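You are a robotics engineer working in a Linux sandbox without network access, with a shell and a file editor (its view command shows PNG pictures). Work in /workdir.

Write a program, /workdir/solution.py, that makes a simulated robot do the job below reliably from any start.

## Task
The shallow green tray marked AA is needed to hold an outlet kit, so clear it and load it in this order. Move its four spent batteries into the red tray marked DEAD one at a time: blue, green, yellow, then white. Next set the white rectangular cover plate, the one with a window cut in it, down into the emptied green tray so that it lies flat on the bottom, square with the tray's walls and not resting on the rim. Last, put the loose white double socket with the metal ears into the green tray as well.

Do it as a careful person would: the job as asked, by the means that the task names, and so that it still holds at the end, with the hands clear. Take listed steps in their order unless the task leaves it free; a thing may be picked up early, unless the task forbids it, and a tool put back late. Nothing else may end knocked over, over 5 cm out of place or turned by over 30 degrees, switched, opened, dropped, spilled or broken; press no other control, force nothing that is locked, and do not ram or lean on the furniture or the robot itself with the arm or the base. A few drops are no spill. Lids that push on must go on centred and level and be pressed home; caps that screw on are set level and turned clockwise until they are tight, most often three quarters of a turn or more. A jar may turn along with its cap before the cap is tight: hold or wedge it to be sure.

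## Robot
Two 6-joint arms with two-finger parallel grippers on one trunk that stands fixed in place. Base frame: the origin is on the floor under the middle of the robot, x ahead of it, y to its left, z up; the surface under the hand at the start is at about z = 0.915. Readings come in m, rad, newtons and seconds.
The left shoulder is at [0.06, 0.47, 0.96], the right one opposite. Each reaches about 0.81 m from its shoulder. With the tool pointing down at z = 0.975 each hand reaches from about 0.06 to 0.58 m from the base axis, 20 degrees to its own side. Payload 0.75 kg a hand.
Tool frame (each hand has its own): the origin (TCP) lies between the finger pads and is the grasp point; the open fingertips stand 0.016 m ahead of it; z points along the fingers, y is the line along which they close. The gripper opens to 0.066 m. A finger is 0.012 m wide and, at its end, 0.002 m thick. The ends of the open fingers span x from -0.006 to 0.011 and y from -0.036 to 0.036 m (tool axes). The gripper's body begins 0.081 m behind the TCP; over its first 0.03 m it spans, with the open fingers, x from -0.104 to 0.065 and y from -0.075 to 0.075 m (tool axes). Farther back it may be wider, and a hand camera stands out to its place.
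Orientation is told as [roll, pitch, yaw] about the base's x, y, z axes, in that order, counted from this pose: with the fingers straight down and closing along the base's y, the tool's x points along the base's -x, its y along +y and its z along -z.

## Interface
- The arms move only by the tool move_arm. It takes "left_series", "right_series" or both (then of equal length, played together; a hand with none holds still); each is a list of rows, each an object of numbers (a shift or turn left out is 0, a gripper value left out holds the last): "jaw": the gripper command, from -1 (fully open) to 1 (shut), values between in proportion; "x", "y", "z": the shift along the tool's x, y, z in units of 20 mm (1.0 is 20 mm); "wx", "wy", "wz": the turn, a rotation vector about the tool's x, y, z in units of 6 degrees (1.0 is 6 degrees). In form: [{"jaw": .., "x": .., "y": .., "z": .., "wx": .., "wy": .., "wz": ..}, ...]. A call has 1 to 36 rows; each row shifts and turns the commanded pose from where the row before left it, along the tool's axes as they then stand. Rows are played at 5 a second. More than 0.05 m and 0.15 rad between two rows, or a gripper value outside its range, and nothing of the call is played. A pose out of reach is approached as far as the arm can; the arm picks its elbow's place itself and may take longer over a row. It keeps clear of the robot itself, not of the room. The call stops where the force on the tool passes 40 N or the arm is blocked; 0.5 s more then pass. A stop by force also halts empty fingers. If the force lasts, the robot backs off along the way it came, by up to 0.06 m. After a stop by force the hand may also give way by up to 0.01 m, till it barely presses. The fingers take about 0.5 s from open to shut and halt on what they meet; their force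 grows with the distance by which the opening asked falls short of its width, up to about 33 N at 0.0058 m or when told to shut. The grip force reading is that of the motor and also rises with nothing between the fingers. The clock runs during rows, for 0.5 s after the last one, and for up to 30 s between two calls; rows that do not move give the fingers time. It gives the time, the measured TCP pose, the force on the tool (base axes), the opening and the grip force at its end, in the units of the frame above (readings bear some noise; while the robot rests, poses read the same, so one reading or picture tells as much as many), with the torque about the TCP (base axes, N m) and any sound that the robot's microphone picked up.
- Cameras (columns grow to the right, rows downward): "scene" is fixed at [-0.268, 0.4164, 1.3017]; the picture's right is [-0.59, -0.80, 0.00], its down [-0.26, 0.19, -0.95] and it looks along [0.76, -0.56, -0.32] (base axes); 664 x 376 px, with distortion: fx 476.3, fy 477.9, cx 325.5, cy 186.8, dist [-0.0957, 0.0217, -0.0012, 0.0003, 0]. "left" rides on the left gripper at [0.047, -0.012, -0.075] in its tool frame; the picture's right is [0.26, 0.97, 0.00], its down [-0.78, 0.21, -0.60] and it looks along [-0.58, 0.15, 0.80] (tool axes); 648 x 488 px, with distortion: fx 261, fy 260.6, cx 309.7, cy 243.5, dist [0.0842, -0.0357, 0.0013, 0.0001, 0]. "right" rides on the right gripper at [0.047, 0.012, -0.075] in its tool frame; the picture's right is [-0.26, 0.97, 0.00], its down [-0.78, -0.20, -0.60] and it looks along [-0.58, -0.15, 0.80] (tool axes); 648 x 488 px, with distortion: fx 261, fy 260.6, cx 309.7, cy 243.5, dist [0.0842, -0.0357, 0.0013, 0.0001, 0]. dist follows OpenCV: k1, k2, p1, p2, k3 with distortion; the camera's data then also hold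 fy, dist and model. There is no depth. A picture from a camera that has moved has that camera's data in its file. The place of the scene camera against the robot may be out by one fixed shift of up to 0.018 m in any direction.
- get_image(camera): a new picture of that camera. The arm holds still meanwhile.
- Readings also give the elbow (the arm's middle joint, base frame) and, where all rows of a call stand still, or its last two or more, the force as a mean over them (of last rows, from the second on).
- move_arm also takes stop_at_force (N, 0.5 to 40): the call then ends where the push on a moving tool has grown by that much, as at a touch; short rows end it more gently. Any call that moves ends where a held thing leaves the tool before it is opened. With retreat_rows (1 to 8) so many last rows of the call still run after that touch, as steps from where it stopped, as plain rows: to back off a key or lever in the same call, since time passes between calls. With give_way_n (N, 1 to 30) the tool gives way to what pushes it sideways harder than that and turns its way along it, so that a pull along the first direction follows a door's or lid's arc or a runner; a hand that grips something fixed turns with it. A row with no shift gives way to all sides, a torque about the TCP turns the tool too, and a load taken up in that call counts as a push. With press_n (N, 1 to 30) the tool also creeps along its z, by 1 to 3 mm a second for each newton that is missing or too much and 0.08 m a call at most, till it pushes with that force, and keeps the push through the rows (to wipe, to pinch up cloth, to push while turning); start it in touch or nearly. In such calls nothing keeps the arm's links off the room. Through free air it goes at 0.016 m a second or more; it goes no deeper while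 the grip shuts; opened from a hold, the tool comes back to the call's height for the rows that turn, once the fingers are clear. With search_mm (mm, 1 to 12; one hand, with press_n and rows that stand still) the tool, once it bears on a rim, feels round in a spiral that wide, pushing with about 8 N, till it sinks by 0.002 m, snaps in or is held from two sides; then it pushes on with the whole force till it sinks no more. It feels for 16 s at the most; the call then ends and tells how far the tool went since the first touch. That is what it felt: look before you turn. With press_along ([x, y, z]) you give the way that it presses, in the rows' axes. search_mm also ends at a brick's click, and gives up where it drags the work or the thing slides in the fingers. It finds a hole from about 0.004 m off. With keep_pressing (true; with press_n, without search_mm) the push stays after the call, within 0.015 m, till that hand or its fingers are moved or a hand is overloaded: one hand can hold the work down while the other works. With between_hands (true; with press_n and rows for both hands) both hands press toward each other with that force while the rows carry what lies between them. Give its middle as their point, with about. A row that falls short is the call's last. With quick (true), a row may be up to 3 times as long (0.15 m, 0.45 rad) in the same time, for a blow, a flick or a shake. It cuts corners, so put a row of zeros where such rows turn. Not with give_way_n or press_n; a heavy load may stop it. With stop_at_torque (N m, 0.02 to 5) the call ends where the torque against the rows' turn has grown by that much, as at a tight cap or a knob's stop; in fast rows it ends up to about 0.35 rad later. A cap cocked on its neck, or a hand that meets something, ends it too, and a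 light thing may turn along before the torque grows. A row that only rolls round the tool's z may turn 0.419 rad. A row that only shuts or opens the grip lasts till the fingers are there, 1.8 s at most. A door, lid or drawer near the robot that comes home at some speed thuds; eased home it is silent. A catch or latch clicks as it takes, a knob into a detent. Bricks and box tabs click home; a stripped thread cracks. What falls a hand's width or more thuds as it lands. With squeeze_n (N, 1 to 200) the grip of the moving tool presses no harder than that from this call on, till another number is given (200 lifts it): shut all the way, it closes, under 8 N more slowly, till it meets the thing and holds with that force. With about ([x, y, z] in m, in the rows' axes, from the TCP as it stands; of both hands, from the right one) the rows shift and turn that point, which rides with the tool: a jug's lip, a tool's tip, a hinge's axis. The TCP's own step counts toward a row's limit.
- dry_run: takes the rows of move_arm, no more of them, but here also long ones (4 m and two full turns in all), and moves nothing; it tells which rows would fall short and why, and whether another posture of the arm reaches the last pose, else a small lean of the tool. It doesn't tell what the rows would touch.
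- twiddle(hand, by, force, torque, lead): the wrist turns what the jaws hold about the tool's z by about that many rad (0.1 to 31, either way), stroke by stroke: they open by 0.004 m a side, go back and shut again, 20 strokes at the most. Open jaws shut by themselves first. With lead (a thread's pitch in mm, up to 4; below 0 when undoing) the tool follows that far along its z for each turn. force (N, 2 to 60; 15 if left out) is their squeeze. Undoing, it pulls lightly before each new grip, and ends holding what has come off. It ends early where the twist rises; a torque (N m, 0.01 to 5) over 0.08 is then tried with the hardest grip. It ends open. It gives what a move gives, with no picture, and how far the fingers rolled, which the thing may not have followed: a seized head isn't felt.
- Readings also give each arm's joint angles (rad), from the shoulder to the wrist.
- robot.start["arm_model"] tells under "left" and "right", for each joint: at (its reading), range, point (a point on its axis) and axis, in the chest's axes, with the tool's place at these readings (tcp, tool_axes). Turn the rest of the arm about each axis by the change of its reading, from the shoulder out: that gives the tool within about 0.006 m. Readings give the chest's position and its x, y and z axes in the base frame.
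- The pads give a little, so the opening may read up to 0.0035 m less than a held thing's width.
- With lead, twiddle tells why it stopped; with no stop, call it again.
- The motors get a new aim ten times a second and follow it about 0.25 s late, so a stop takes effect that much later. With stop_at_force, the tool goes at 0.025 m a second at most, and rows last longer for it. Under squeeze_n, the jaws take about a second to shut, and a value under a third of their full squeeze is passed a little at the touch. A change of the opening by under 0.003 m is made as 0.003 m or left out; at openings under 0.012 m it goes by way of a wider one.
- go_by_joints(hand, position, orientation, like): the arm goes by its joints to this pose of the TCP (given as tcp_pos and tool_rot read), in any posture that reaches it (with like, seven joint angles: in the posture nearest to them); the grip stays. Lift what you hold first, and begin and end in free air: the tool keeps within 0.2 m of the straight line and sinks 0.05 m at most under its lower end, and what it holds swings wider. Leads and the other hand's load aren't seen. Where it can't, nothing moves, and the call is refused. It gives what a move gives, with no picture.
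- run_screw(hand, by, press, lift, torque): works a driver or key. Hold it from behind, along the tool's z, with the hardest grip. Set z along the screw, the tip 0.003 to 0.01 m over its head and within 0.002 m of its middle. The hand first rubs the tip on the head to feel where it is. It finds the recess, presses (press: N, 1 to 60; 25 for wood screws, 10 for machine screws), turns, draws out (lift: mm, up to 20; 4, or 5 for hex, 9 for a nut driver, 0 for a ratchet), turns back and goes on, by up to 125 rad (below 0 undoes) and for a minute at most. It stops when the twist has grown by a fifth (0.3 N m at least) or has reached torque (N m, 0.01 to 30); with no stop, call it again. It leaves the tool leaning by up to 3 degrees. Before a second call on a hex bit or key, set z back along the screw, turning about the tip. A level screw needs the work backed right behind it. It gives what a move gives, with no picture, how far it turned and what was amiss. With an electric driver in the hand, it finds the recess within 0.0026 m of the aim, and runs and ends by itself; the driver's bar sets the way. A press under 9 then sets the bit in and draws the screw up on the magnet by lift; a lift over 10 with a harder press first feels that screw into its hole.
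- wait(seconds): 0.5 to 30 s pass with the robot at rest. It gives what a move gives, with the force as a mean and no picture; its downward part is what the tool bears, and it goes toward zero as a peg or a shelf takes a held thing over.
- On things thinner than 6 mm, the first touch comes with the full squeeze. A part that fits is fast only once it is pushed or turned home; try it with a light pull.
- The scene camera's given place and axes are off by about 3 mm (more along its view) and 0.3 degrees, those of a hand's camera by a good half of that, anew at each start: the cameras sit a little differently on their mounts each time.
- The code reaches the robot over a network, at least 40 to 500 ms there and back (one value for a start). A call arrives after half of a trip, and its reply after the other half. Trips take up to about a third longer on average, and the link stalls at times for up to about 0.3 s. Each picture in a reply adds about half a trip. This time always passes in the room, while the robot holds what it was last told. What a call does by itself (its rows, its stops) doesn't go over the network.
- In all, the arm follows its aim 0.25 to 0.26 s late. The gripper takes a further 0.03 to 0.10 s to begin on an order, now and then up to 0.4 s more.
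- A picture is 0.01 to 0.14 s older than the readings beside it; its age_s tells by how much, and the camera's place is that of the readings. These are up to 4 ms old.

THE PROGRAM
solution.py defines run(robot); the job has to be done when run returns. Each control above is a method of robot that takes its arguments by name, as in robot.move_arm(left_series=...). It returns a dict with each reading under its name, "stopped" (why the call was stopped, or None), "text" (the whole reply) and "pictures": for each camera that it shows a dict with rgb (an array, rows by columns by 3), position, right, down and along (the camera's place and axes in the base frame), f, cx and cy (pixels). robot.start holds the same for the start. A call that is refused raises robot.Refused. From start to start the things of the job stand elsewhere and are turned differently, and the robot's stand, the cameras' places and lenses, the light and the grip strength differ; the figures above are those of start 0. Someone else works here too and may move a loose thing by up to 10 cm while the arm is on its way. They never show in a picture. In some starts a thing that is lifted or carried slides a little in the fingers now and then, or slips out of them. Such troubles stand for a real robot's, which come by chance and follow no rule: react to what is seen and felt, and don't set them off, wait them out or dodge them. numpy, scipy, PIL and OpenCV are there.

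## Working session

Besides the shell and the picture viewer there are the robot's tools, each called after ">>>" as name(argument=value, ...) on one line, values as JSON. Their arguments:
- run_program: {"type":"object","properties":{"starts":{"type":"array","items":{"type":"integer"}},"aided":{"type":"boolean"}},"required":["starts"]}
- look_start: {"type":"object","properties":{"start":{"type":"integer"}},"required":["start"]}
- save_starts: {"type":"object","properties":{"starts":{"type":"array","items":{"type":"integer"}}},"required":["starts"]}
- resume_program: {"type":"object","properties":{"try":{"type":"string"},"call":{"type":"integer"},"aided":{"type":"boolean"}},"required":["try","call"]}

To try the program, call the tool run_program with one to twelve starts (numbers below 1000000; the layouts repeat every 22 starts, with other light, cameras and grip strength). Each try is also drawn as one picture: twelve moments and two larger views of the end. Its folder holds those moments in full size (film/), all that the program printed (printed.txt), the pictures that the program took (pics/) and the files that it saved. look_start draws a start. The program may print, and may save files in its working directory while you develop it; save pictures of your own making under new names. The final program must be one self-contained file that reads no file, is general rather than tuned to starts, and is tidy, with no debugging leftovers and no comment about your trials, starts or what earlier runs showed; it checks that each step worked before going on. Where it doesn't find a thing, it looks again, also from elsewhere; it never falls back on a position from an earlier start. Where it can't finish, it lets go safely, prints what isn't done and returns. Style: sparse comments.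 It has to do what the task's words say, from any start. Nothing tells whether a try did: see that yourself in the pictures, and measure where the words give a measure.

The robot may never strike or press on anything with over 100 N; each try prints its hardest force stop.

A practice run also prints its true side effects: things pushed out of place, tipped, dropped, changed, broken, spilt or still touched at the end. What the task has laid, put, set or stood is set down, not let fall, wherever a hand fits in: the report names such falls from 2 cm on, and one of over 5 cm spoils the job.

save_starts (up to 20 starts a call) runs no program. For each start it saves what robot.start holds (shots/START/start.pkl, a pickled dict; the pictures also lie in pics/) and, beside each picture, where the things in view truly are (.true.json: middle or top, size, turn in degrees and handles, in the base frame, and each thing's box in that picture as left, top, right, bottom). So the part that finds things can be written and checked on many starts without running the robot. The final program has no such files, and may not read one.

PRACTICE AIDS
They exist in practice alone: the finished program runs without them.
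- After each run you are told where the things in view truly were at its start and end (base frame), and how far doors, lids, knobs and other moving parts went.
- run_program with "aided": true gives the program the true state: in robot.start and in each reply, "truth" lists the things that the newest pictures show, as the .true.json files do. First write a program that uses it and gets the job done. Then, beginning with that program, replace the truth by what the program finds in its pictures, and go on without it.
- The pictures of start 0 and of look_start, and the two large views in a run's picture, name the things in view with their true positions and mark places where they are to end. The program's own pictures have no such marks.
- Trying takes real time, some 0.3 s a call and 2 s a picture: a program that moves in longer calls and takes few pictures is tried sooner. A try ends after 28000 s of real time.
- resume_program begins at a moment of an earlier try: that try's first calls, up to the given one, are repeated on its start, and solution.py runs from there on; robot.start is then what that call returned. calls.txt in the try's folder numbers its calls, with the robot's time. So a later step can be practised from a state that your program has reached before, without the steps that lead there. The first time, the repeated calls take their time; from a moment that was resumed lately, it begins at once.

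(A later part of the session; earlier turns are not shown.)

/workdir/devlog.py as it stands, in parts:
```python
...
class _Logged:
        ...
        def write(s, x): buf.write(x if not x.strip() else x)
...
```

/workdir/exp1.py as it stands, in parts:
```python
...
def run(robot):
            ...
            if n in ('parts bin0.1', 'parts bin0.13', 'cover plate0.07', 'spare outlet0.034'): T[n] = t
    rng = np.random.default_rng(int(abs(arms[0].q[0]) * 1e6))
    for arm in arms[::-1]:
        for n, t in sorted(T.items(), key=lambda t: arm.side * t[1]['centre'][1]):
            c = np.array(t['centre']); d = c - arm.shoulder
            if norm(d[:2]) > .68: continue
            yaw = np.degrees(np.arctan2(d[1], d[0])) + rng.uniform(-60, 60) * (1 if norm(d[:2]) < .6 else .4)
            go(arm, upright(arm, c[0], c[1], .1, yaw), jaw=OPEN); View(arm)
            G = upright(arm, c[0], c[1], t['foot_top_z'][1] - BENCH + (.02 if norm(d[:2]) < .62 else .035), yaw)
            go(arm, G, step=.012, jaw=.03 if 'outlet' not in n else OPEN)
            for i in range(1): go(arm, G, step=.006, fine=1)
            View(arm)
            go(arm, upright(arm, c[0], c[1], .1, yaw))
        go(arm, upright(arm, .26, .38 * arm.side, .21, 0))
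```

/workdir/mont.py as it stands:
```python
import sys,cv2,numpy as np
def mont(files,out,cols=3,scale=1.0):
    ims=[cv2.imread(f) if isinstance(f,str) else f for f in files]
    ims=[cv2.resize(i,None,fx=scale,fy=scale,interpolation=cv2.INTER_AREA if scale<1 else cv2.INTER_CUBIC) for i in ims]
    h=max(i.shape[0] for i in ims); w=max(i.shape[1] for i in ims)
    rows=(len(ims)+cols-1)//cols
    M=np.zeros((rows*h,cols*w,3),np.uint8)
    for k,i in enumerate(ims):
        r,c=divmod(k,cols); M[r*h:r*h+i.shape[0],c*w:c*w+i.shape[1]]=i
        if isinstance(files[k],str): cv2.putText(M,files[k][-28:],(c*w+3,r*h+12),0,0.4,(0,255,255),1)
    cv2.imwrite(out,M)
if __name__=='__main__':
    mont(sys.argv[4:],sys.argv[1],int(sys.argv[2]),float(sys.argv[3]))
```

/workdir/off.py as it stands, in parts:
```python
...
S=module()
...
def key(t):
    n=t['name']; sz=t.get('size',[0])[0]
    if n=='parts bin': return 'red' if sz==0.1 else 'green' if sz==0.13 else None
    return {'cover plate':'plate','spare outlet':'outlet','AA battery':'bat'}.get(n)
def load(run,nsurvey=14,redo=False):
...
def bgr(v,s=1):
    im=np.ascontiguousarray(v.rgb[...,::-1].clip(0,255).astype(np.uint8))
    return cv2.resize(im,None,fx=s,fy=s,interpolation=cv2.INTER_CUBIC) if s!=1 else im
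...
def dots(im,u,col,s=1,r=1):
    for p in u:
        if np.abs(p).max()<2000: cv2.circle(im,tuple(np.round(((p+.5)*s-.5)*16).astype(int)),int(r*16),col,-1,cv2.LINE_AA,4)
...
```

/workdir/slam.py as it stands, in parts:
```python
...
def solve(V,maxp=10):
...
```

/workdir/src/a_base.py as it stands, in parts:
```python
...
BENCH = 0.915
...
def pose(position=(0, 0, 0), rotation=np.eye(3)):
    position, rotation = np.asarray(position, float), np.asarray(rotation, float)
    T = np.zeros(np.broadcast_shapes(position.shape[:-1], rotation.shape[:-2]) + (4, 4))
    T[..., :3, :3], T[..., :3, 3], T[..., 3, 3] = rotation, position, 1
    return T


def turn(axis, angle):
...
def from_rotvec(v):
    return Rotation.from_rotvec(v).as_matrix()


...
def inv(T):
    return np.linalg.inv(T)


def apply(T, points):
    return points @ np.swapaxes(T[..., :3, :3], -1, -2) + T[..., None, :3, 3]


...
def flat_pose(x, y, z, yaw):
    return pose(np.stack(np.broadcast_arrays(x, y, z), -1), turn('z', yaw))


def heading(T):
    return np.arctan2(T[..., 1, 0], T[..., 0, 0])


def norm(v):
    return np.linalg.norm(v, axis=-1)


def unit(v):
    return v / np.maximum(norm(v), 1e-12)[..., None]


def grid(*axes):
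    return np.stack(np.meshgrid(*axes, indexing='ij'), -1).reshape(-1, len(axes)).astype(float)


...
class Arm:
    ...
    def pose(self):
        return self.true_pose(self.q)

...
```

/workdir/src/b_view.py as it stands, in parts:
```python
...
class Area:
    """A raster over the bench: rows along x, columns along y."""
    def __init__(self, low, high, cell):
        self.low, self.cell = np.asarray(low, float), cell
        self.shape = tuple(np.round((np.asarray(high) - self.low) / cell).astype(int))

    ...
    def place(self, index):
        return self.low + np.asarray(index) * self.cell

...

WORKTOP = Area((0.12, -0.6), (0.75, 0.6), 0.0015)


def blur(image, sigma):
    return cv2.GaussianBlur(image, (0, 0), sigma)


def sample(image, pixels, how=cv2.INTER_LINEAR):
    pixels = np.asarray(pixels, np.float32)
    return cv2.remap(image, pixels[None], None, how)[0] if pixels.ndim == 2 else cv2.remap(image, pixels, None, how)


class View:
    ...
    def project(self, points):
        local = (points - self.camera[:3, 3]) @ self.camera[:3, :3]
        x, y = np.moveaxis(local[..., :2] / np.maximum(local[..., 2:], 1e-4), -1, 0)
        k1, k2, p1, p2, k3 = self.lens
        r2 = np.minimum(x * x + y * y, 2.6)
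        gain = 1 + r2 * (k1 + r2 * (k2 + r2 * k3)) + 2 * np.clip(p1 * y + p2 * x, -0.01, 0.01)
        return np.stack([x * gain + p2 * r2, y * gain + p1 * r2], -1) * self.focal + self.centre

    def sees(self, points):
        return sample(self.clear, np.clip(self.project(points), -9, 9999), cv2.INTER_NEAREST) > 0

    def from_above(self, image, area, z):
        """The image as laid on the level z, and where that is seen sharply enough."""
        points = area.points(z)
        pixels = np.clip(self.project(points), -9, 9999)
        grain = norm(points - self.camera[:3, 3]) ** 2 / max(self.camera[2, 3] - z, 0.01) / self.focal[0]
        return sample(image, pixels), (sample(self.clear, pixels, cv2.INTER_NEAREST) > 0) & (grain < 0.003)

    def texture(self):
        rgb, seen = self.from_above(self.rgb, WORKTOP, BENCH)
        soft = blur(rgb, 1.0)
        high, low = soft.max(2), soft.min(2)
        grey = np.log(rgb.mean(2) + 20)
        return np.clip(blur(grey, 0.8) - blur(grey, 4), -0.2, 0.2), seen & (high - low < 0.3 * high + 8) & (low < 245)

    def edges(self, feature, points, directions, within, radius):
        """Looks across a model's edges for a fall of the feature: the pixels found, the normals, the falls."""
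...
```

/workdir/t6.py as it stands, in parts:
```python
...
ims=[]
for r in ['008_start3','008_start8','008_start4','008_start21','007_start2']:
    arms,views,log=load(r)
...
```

View /workdir/v/a.png

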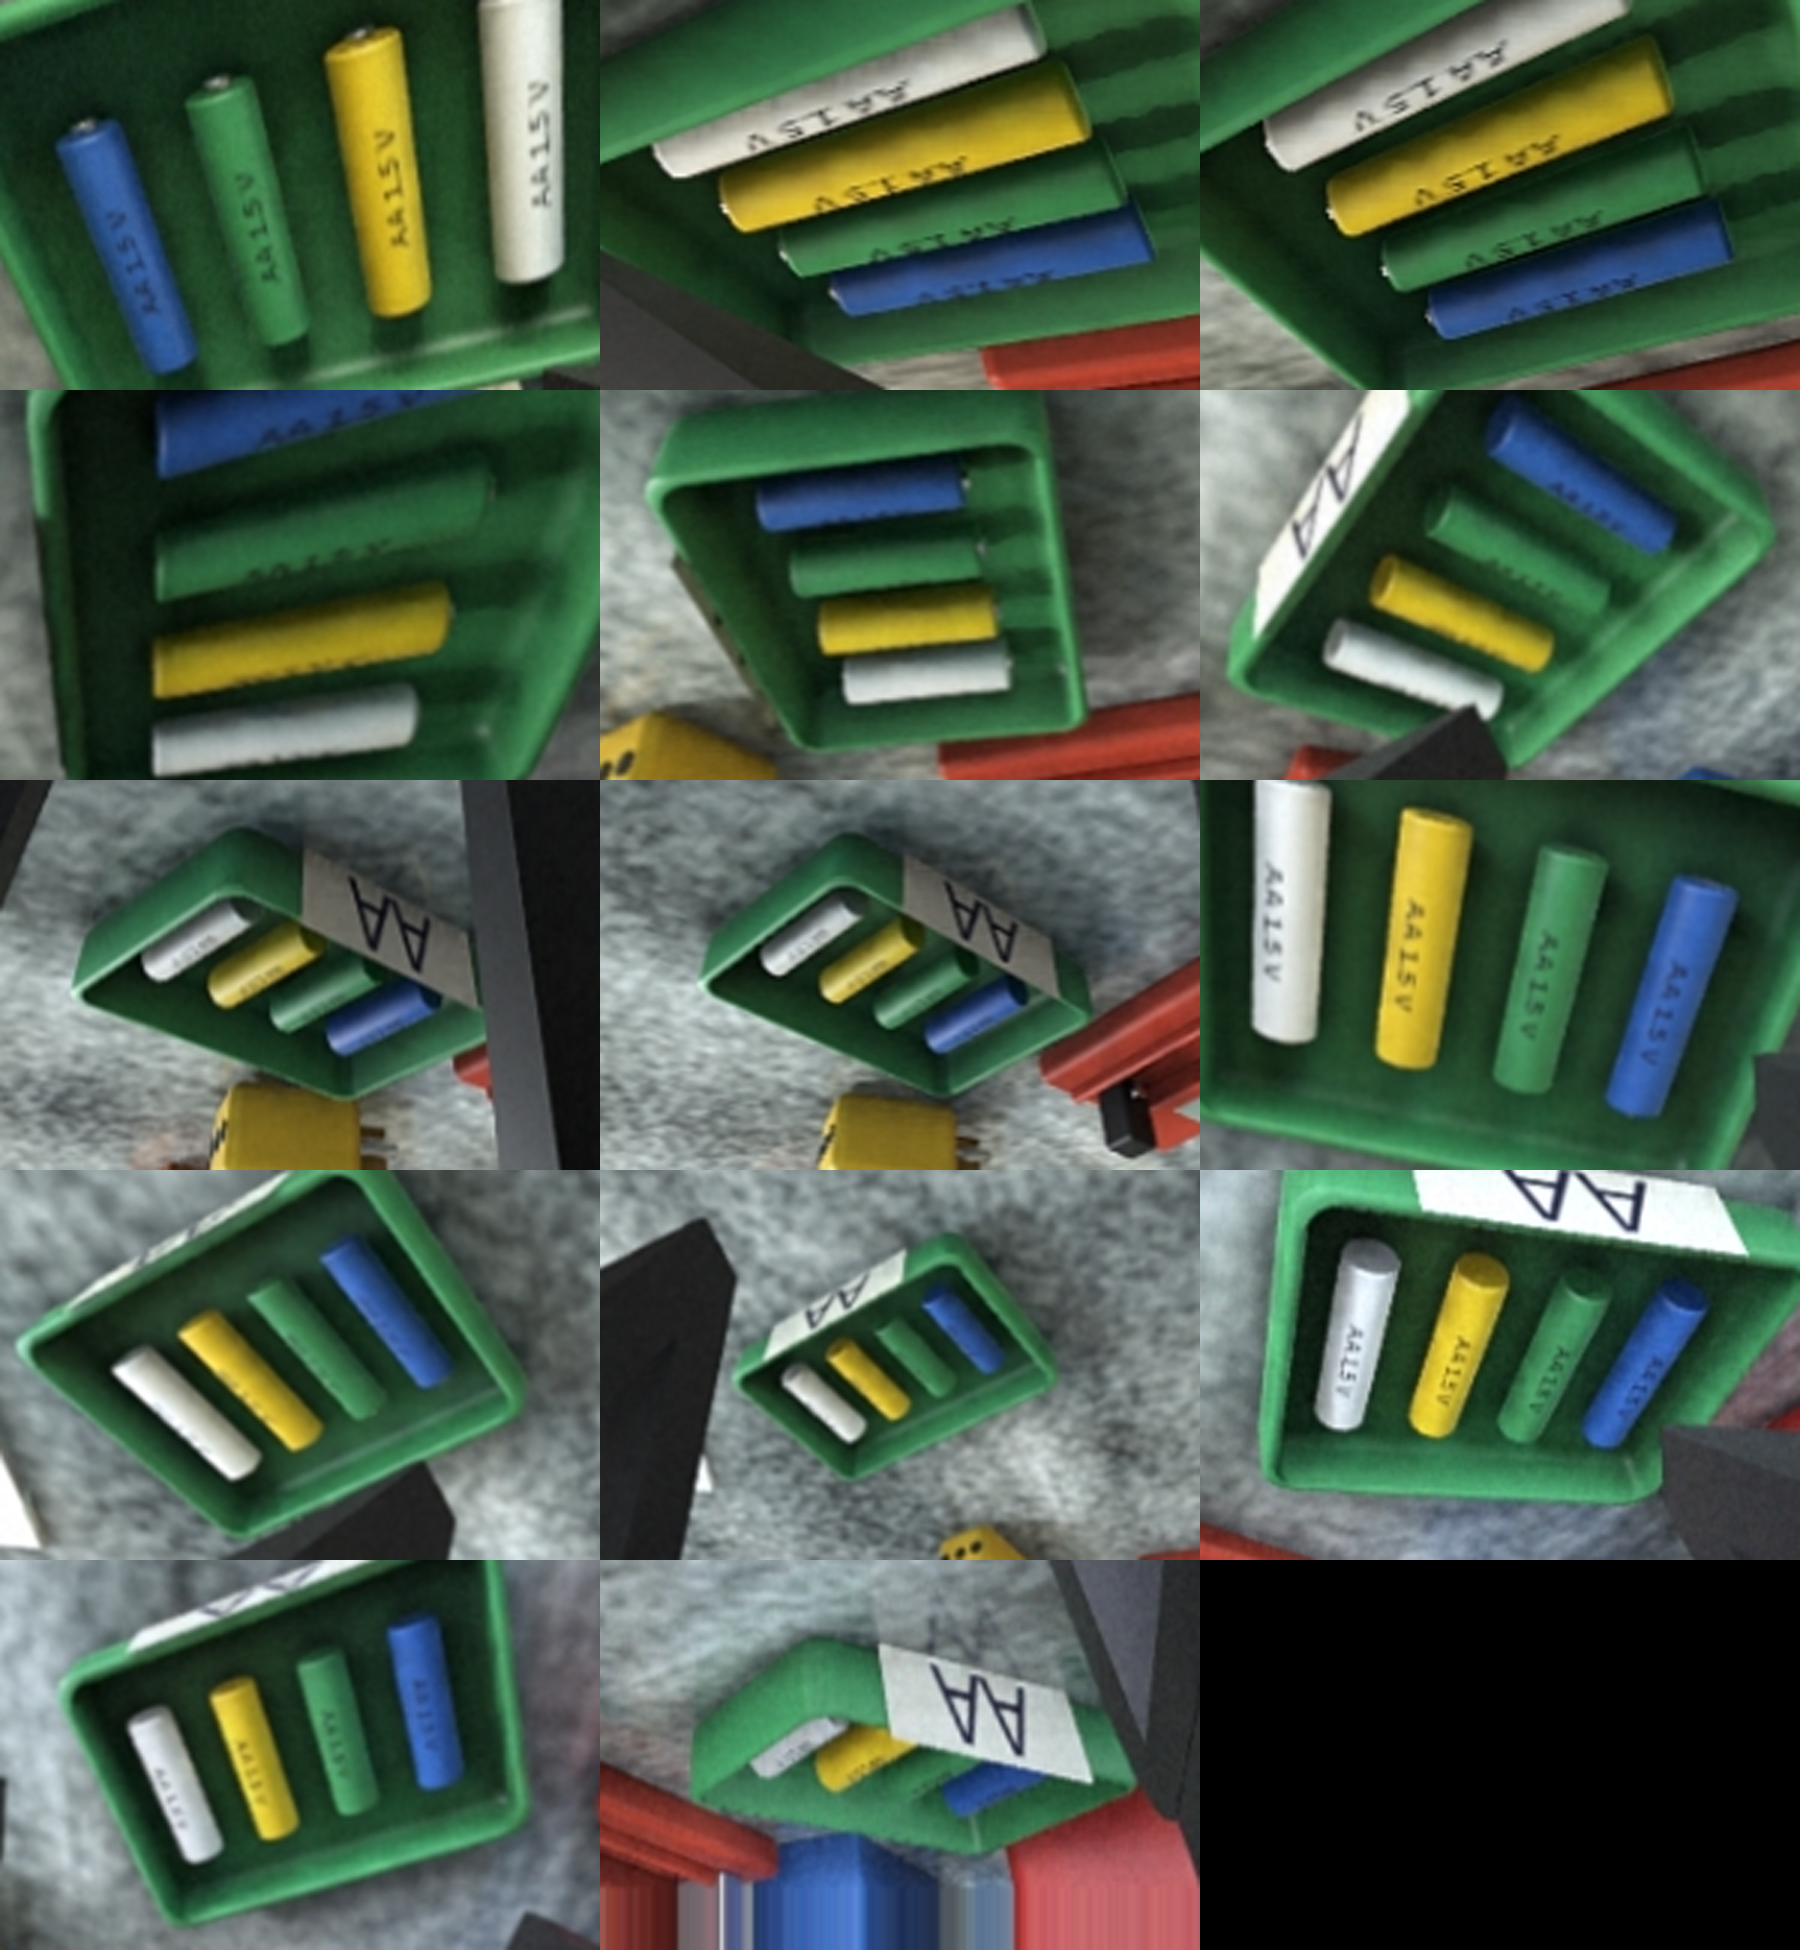

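```bash
cd /workdir && cat > t7.py <<'E'
from off import *
RUNS=['008_start3','008_start8','008_start4','008_start21']
D=[load(r) for r in RUNS]
ims=[]
for name in ('outlet','plate','green','red'):
    c=[]
    for arms,views,log in D:
        for v in views:
            g=[t for t in v.truth if key(t)==name]
            if not g: continue
            g=g[0]; T=S.flat_pose(*g['centre'][:2],g['foot_top_z'][1],np.radians(g['yaw']+(90 if name in('outlet','plate') else 0)))
            h=np.sort(g['size'][:2])[::-1]/2
            P=S.apply(T,S.grid(np.linspace(-1,1,5)*h[0],np.linspace(-1,1,5)*h[1],[0]))
            d=v.camera[:3,3]-T[:3,3]
            if v.sees(P).mean()>.9: c.append((S.norm(d)**2/d[2],id(v),v,T))
    for _,_,v,T in sorted(c)[:3]:
        X=S.grid(np.arange(-50,50,.25)/1000,np.arange(-70,70,.25)/1000,[0])[:,[1,0,2]]*[1,-1,1]
        u=v.project(S.apply(T,X)).reshape(400,560,2)
        im=S.sample(bgr(v),u,cv2.INTER_CUBIC)
        for a in range(0,560,40):
            for b in range(0,400,40): im[b,a]=im[b,a+1]=im[b+1,a]=(255,0,255)
        e=S.apply(S.inv(T),v.camera[None,:3,3])[0]*1000
        cv2.putText(im,str(e.round()),(3,12),0,.45,(0,255,255),1)
        ims.append(im)
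mont(ims,'v/a.png',3,1)
E
python3 t7.py
```

```text
(no output)
```

View /workdir/v/a.png

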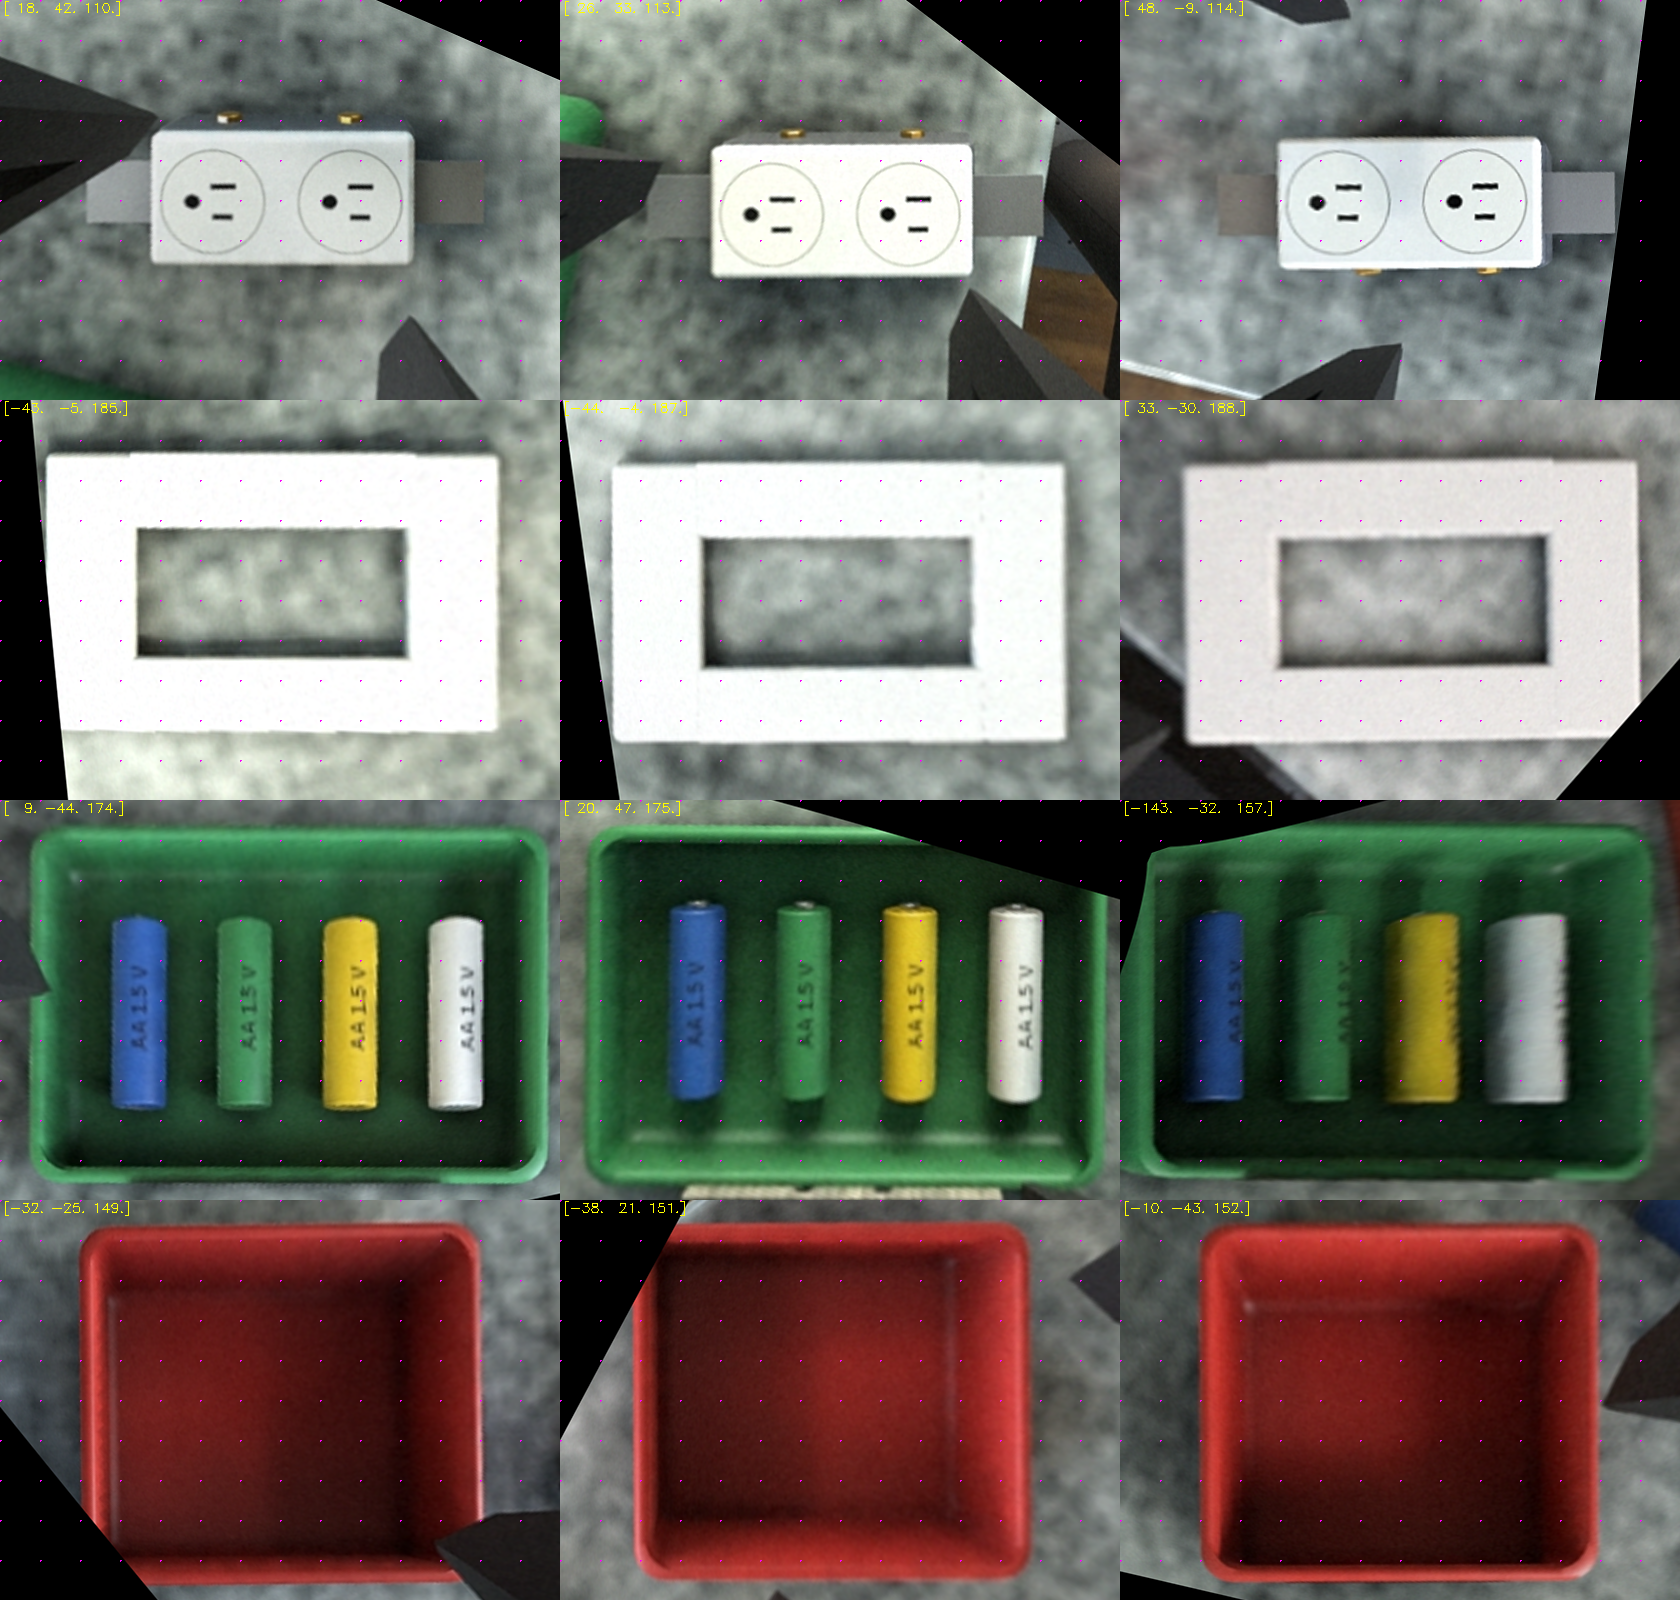

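```bash
cd /workdir && python3 - <<'E'
s=open('src/b_view.py').read()
s=s.replace('''    def texture(self):''','''    def paint(self, name):
        """How strongly each pixel shows that colour, with the bench taken for grey."""
        if name not in self.features:
            rgb, seen = self.from_above(self.rgb, Area((0.3, -0.5), (0.6, 0.5), 0.006), BENCH)
            bench = rgb[seen & (np.ptp(rgb, axis=2) < 0.3 * rgb.max(2)) & (rgb.max(2) < 250)]
            grey = np.median(bench, 0) if len(bench) > 30 else np.full(3, 130.0)
            self.features[name] = PAINTS[name](*cv2.split(blur(self.rgb, 0.7) / grey.astype(np.float32)))
        return self.features[name]

    def texture(self):''')
s=s.replace('''WORKTOP = Area((0.12, -0.6), (0.75, 0.6), 0.0015)
''','''WORKTOP = Area((0.12, -0.6), (0.75, 0.6), 0.0015)

PAINTS = {
    'red': lambda r, g, b: np.clip((r - np.maximum(g, b)) / (r + 0.08), 0, 0.55) * 2,
    'green': lambda r, g, b: np.clip((g - np.maximum(r, b)) / (g + 0.08), 0, 0.33) * 3,
    'bright green': lambda r, g, b: np.log(np.maximum(g - np.maximum(r, b), 0) + 0.15),
    'blue': lambda r, g, b: np.clip((b - g) / (b + 0.15), 0, 0.4) * 2.5,
    'yellow': lambda r, g, b: np.clip((np.minimum(r, g) - b) / (g + 0.15), 0, 0.6) * 1.7,
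    'white': lambda r, g, b: np.log(np.minimum(np.minimum(r, g), b) + 0.3),
}
''')
s=s.replace('''        self.low, self.cell = np.asarray(low, float), cell
        self.shape = tuple(np.round((np.asarray(high) - self.low) / cell).astype(int))''','''        self.low, self.high, self.cell = np.asarray(low, float), np.asarray(high, float), cell
        self.shape = tuple(np.round((self.high - self.low) / cell).astype(int))''')
open('src/b_view.py','w').write(s)
E
cat > src/c_things.py <<'E'

# ---------------------------------------------------------------- the things

LYING = np.array([0.01, 0.01, 0, 0, 0, 0.3])  # how far a fit may shift and turn a thing


def block(length, width, low, high, radius=0.0):
    """The corners of an upright block with rounded sides."""
    angles = np.radians([0, 30, 60, 90] if radius else [0])
    quarter = np.array([length, width]) / 2 - radius + radius * np.stack([np.cos(angles), np.sin(angles)], 1)
    return np.array([[*(xy * sign), z] for z in (low, high) for sign in grid([1, -1], [1, -1]) for xy in quarter])


def along_edges(starts, ends, spacing):
    counts = np.round(norm(ends - starts) / spacing).astype(int)
    shares = np.concatenate([(np.arange(n) + 0.5) / max(n, 1) for n in counts])[:, None]
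    directions = np.repeat(ends - starts, counts, 0)
    return np.repeat(starts, counts, 0) + shares * directions, directions


def box_distance(points, size):
    out = np.abs(points) - np.asarray(size) / 2
    return norm(np.maximum(out, 0)) + np.minimum(out.max(-1), 0)


class Thing:
    """Something of the job. Its frame lies in its middle, with x along its length."""

    contrast = 0.2

    def __init__(self, name, paint, size):
        self.name, self.paint, self.size = name, paint, np.array(size)
        self.top = self.size[2] / 2
        self.levels = [self.top]
        self.pose = None

    def face(self, xy):
        """The distance from the painted face, as seen from above."""
        return box_distance(xy, self.size[:2])

    def outline(self, view, T):
        corners = apply(T, self.corners)
        hull = corners[cv2.convexHull(view.project(corners).astype(np.float32), returnPoints=False).ravel()]
        points, directions = along_edges(hull, np.roll(hull, -1, 0), self.size[0] / 40)
        return points, directions, corners.mean(0) + 0 * points

    def looks_right(self, view, T):
        return True

    def fit(self, view, guess, spread=LYING, slack=0.005):
        """Lays the outline on the picture: the pose, the share of the outline in view, the share of that which fits."""
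        feature, x, T = view.paint(self.paint), np.zeros(6), guess
        pixel = norm((view.camera - guess)[:3, 3]) / view.focal[0]
        for radius in np.maximum(np.round(np.array([1, 1, 0.6, 0.3, 0, 0]) * slack / pixel), 2):
            points, directions, within = self.outline(view, T)
            found, normals, fall = view.edges(feature, points, directions, within, radius)
            motions = np.concatenate([np.eye(3)[:, None] + 0 * points, np.cross(np.eye(3)[:, None], points - T[:3, 3])])
            pixels = view.project(points)
            J = ((view.project(points + 1e-5 * motions) - pixels) * normals).sum(-1).T / 1e-5 * spread
            error, step = ((found - pixels) * normals).sum(1), np.zeros(6)
            for _ in range(4):
                weights = 0.5 * (fall > self.contrast) / (1 + (2 * (error - J @ step) / radius) ** 2)
                step = np.linalg.solve(J.T * weights @ J + np.eye(6), J.T * weights @ error - x)
            x += step
            T = pose(guess[:3, 3] + (x * spread)[:3], from_rotvec((x * spread)[3:]) @ guess[:3, :3])
        seen = view.sees(points + 2 * pixel * unit(points - within)) & view.sees(points)
        fits = seen & (fall > self.contrast) & (np.abs(error - J @ step) < max(1.2, 0.0009 / pixel))
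        return T, seen.mean(), fits.sum() / max(seen.sum(), 1) * self.looks_right(view, T)

    def candidates(self, view, low, high, floor, count=4):
        """Poses between these corners where the paint is strongest on the face and weakest around it."""
        area = Area(low, high, self.size[0] / 45)
        layers = [view.from_above(view.paint(self.paint), area, floor + self.top + z) for z in self.levels]
        seen = layers[0][1].astype(np.float32)
        images = layers[0][0] * seen, np.min([np.where(valid, image, 9) for image, valid in layers], 0) * seen
        offsets = grid(*[np.arange(-32, 33) * area.cell] * 2)
        yaws, scores = np.radians(np.arange(0, 180, 9)), []
        for yaw in yaws:
            depth = self.face(offsets @ turn('z', yaw)[:2, :2]).reshape(65, 65) / area.cell
            means, shares = [], []
            for image, band in zip(images, ((-3 < depth) & (depth < -0.3), (0.7 < depth) & (depth < 3.5))):
                kernel = band.astype(np.float32) / band.sum()
                shares.append(cv2.filter2D(seen, -1, kernel, borderType=cv2.BORDER_CONSTANT))
                means.append(cv2.filter2D(image, -1, kernel, borderType=cv2.BORDER_CONSTANT) / (shares[-1] + 1e-4))
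            share = np.minimum(*shares)
            scores.append((means[0] - means[1]) * (0.5 + share) * (share > 0.45))
        best = np.max(scores, 0)
        peaks = np.argwhere((best == ndimage.maximum_filter(best, 13)) & (best > self.contrast / 2))
        peaks = sorted(map(tuple, peaks), key=lambda peak: -best[peak])[:count]
        return [flat_pose(*area.place(peak), floor + self.top, yaws[np.argmax([s[peak] for s in scores])]) for peak in peaks]


class Tray(Thing):
    WALL = 0.004

    def __init__(self, name, paint, size):
        super().__init__(name, paint, size)
        self.inside = self.size[:2] - 2 * self.WALL
        self.levels = [self.top, -self.top]
        self.corners = block(*self.size[:2] - 0.0006, 0.0015 - self.top, self.top - 0.001, 0.007)


class Battery(Thing):
    def __init__(self, colour):
        super().__init__(colour + ' battery', 'bright green' if colour == 'green' else colour, (0.048, 0.014, 0.014))
        self.levels = [0, 0.005, -0.005]
        self.corners = np.array([[x, self.top * np.cos(a), self.top * np.sin(a)]
                                 for x in (-0.024, 0.024) for a in np.radians(np.arange(0, 360, 15))])
        self.contrast = 0.1 if colour == 'green' else 0.2


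class Plate(Thing):
    WINDOW = np.array([0.068, 0.033])
    contrast = 0.06

    def __init__(self):
        super().__init__('cover plate', 'white', (0.114, 0.07, 0.005))
        self.corners = block(*self.size[:2], -self.top, self.top)

    def face(self, xy):
        return np.maximum(box_distance(xy, self.size[:2]), -box_distance(xy, self.WINDOW))

    def outline(self, view, T):
        """The top's edges, but not those above a side face that shows: it may look like either plate or bench."""
        round_trip = np.array([[1, 1], [-1, 1], [-1, -1], [1, -1]]) / 2
        loops = [apply(T, np.c_[xy, [self.top] * 4]) for xy in (round_trip * (self.size[:2] - 0.0008), round_trip[::-1] * self.WINDOW)]
        points, directions = along_edges(np.vstack(loops), np.vstack([np.roll(loop, -1, 0) for loop in loops]), 0.003)
        inward = unit(np.cross(T[:3, 2], directions))
        sharp = (unit(view.camera[:3, 3] - points) * inward).sum(1) > -0.12
        return points[sharp], directions[sharp], (points + 0.005 * inward)[sharp]


class Socket(Thing):
    FACE = np.array([0.0655, 0.0325])
    contrast = 0.06

    def __init__(self):
        super().__init__('socket', 'white', (0.104, 0.034, 0.026))
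        self.corners = block(*self.FACE, self.top - 0.002, self.top)

    def face(self, xy):
        return box_distance(xy, self.FACE)

    def looks_right(self, view, T):
        def brightness(*xs):
            return sample(view.paint(self.paint), view.project(apply(T, grid(xs, [0], [self.top]))))

        holes = min(brightness(0.0226 * way, -0.0116 * way).max() for way in (1, -1))
        return holes < brightness(-0.002, 0.002).min() - 0.15
E
cat > t8.py <<'E'
from off import *
import time
RUNS=sys.argv[1:] or ['008_start3','008_start8','008_start4','008_start21','007_start2']
things={'green':S.Tray('g','green',(.13,.09,.022)),'red':S.Tray('r','red',(.1,.09,.04)),'plate':S.Plate(),'outlet':S.Socket()}
R=[]
for r in RUNS:
    arms,views,log=load(r)
    for vi,v in enumerate(views):
        for n,th in things.items():
            g=[t for t in v.truth if key(t)==n]
            Tt=S.flat_pose(*g[0]['centre'],np.radians(g[0]['yaw']+(90 if n in('outlet','plate') else 0))) if g else None
            vis=v.sees(th.outline(v,Tt)[0]).mean() if g else 0
            got=False
            for k,T in enumerate(th.candidates(v,(.15,-.55),(.65,.55),S.BENCH)):
                T,seen,q=th.fit(v,T,slack=.008)
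                e=(T-Tt)[:2,3]*1000 if g else np.array([999,999]); dy=(np.degrees(S.heading(T)-S.heading(Tt))+90)%180-90 if g else 99
                ok=S.norm(e)<9 and abs(dy)<8; got|=ok
                R.append((r,vi,n,k,ok,seen,q,e,dy,S.norm((v.camera-T)[:3,3]),T))
            if vis>.7 and not got: print('miss',r,vi,n,round(vis,2),S.norm((v.camera-Tt)[:3,3]).round(2))
pickle.dump(R,open('v/R.pkl','wb'))
for n in things:
    tp=[x for x in R if x[2]==n and x[4] and x[5]>.5]; fp=[x for x in R if x[2]==n and not x[4] and x[5]>.5]
    print(n,'tp',len(tp),np.percentile([x[6] for x in tp],[0,5,10,25,50]).round(2),'rank',np.bincount([x[3] for x in tp]),'err',np.percentile([S.norm(x[7]) for x in tp],[50,90,100]).round(1),np.percentile([abs(x[8]) for x in tp],[50,90,100]).round(1))
    for x in sorted(fp,key=lambda x:-x[6])[:5]: print('   fp',x[0],x[1],x[3],round(x[5],2),round(x[6],2),x[7].round(),round(x[8]),x[9].round(2))
    for x in sorted(tp,key=lambda x:x[6])[:4]: print('   tp',x[0],x[1],x[3],round(x[5],2),round(x[6],2),x[7].round(),round(x[8]),x[9].round(2))
E
time python3 t8.py
```

```text
miss 008_start3 2 outlet 0.81 0.23
miss 008_start3 3 plate 1.0 0.56
miss 008_start3 3 outlet 1.0 0.4
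miss 008_start3 19 red 1.0 0.31
miss 008_start3 22 outlet 0.7 0.16
miss 008_start3 23 plate 0.75 0.28
miss 008_start8 3 plate 1.0 0.49
miss 008_start8 10 red 0.87 0.52
miss 008_start8 14 red 0.79 0.32
miss 008_start8 15 red 0.78 0.31
miss 008_start8 16 red 0.71 0.32
miss 008_start4 3 plate 1.0 0.51
miss 008_start4 10 red 1.0 0.44
miss 008_start4 18 red 1.0 0.53
miss 008_start4 18 outlet 1.0 0.41
miss 008_start4 19 outlet 1.0 0.38
miss 008_start4 22 plate 1.0 0.41
miss 008_start4 23 plate 1.0 0.38
miss 008_start21 3 green 1.0 0.47
miss 008_start21 3 plate 1.0 0.61
miss 007_start2 3 plate 1.0 0.43
miss 007_start2 10 red 1.0 0.5
miss 007_start2 14 red 1.0 0.33
miss 007_start2 15 red 1.0 0.3
miss 007_start2 16 red 1.0 0.51
miss 007_start2 17 green 0.88 0.36
green tp 50 [0.45 0.74 0.75 0.8  0.94] rank [48  2] err [1.6 2.6 4.2] [0.6 0.9 2.8]
   fp 008_start8 0 1 0.54 0.8 [ 19. -21.] 89 0.42
   fp 008_start3 9 0 0.56 0.8 [28.  1.] 0 0.32
   fp 008_start3 9 1 0.56 0.78 [-37.   4.] -1 0.31
   fp 008_start8 1 1 0.7 0.76 [ 16. -22.] 89 0.32
   fp 008_start4 2 2 0.55 0.75 [-43.   4.] 2 0.17
   tp 008_start21 8 0 0.52 0.45 [ 3. -2.] 3 0.25
   tp 007_start2 12 0 0.56 0.68 [-2.  2.] 0 0.35
   tp 008_start3 17 0 0.58 0.74 [-2.  2.] 0 0.14
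   tp 008_start3 16 0 0.75 0.75 [-1.  2.] -1 0.19
red tp 41 [0.55 0.58 0.67 0.79 0.94] rank [35  3  3] err [1.5 2.8 3.2] [0.4 1.  1.7]
   fp 008_start3 16 0 0.53 0.91 [ 3. -0.] 89 0.31
   fp 008_start3 16 2 0.53 0.9 [ 3. -1.] 89 0.31
   fp 008_start4 0 1 0.66 0.64 [ 241. -148.] 4 0.42
   fp 008_start8 14 0 0.84 0.63 [ 6. -1.] -89 0.32
   fp 008_start8 12 0 0.55 0.59 [ 132. -215.] -32 0.4
   tp 008_start4 25 0 0.6 0.55 [-2.  0.] 0 0.14
   tp 008_start4 24 0 0.86 0.58 [-1.  1.] 1 0.17
   tp 008_start4 25 2 0.6 0.58 [-2.  0.] 1 0.13
   tp 008_start4 0 0 1.0 0.61 [ 0. -1.] 1 0.29
plate tp 26 [0.99 0.99 0.99 1.   1.  ] rank [25  1] err [2.5 2.9 3. ] [0.4 0.7 0.8]
   fp 008_start21 13 1 0.6 0.81 [-56.  92.] -54 0.37
   fp 008_start4 8 2 0.55 0.77 [ 310. -112.] 40 0.37
   fp 008_start4 11 1 0.62 0.75 [ 12. 413.] 47 0.26
   fp 008_start8 11 2 0.93 0.74 [141. 279.] 57 0.26
   fp 007_start2 0 3 0.68 0.72 [114. 242.] -44 0.35
   tp 008_start8 13 1 0.81 0.99 [-1. -1.] 0 0.35
   tp 008_start4 8 0 0.87 0.99 [ 2. -2.] 1 0.25
   tp 008_start3 8 0 0.95 0.99 [-2.  2.] 0 0.26
   tp 007_start2 7 0 0.99 0.99 [-2.  1.] 0 0.37
outlet tp 36 [0.   0.   0.   0.98 1.  ] rank [33  3] err [2.2 3.4 4.4] [0.4 0.6 1.4]
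   fp 008_start3 14 3 0.53 0.8 [207. 119.] 75 0.26
   fp 008_start8 21 3 0.78 0.64 [187.   7.] -4 0.14
   fp 008_start21 22 0 0.57 0.64 [-37. 117.] 39 0.18
   fp 008_start8 6 3 1.0 0.61 [178. 198.] 83 0.44
   fp 008_start8 16 1 0.52 0.57 [ 135. -122.] 77 0.15
   tp 008_start3 23 0 1.0 0.0 [-1.  4.] 0 0.12
   tp 008_start8 10 1 1.0 0.0 [-0. -3.] 0 0.36
   tp 008_start8 11 0 0.92 0.0 [-1. -1.] 0 0.22
   tp 008_start8 12 0 0.83 0.0 [-0. -2.] 0 0.33
real	3m15.650s
user	3m13.343s
sys	0m1.101s
```

```bash
cd /workdir && cat >> off.py <<'E'
def show_fit(v,th,T,size=(420,320),feat=False,label=''):
    pts,d,w=th.outline(v,T); f=v.paint(th.paint)
    found,n,fall=v.edges(f,pts,d,w,2); u=v.project(pts)
    lo,hi=np.clip(u.min(0),0,[648,488]),np.clip(u.max(0),0,[648,488]); c=(lo+hi)/2; s=min(size[0]/(hi-lo+24)[0],size[1]/(hi-lo+24)[1])
    M=np.array([[s,0,size[0]/2-s*c[0]],[0,s,size[1]/2-s*c[1]]])
    src=bgr(v) if not feat else cv2.cvtColor(((f-f.min())/np.ptp(f)*255).astype(np.uint8),8)
    im=cv2.warpAffine(src,M,size,flags=cv2.INTER_CUBIC)
    ok=(fall>th.contrast)&(S.norm(found-u)<1.3)
    uu=u*s+M[:,2]
    dots(im,uu[ok],(255,255,0),1,1.2); dots(im,uu[~ok],(255,0,255),1,1.2)
    cv2.putText(im,label,(3,12),0,.45,(0,255,255),1)
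    return im
E
cat > t9.py <<'E'
from off import *
things={'green':S.Tray('g','green',(.13,.09,.022)),'red':S.Tray('r','red',(.1,.09,.04)),'plate':S.Plate(),'outlet':S.Socket()}
R=pickle.load(open('v/R.pkl','rb')); D={}; ims=[]
for r,vi,n,k in [('008_start4',24,'red',0),('008_start4',0,'red',0),('008_start3',23,'outlet',0),('008_start8',11,'outlet',0),('008_start3',9,'green',0),('008_start4',2,'green',2)]:
    if r not in D: D[r]=load(r)
    x=[x for x in R if x[:4]==(r,vi,n,k)][0]
    for f in (0,1): ims.append(show_fit(D[r][1][vi],things[n],x[10],feat=f))
mont(ims,'v/a.png',4)
E
python3 t9.py
```

```text
(no output)
```

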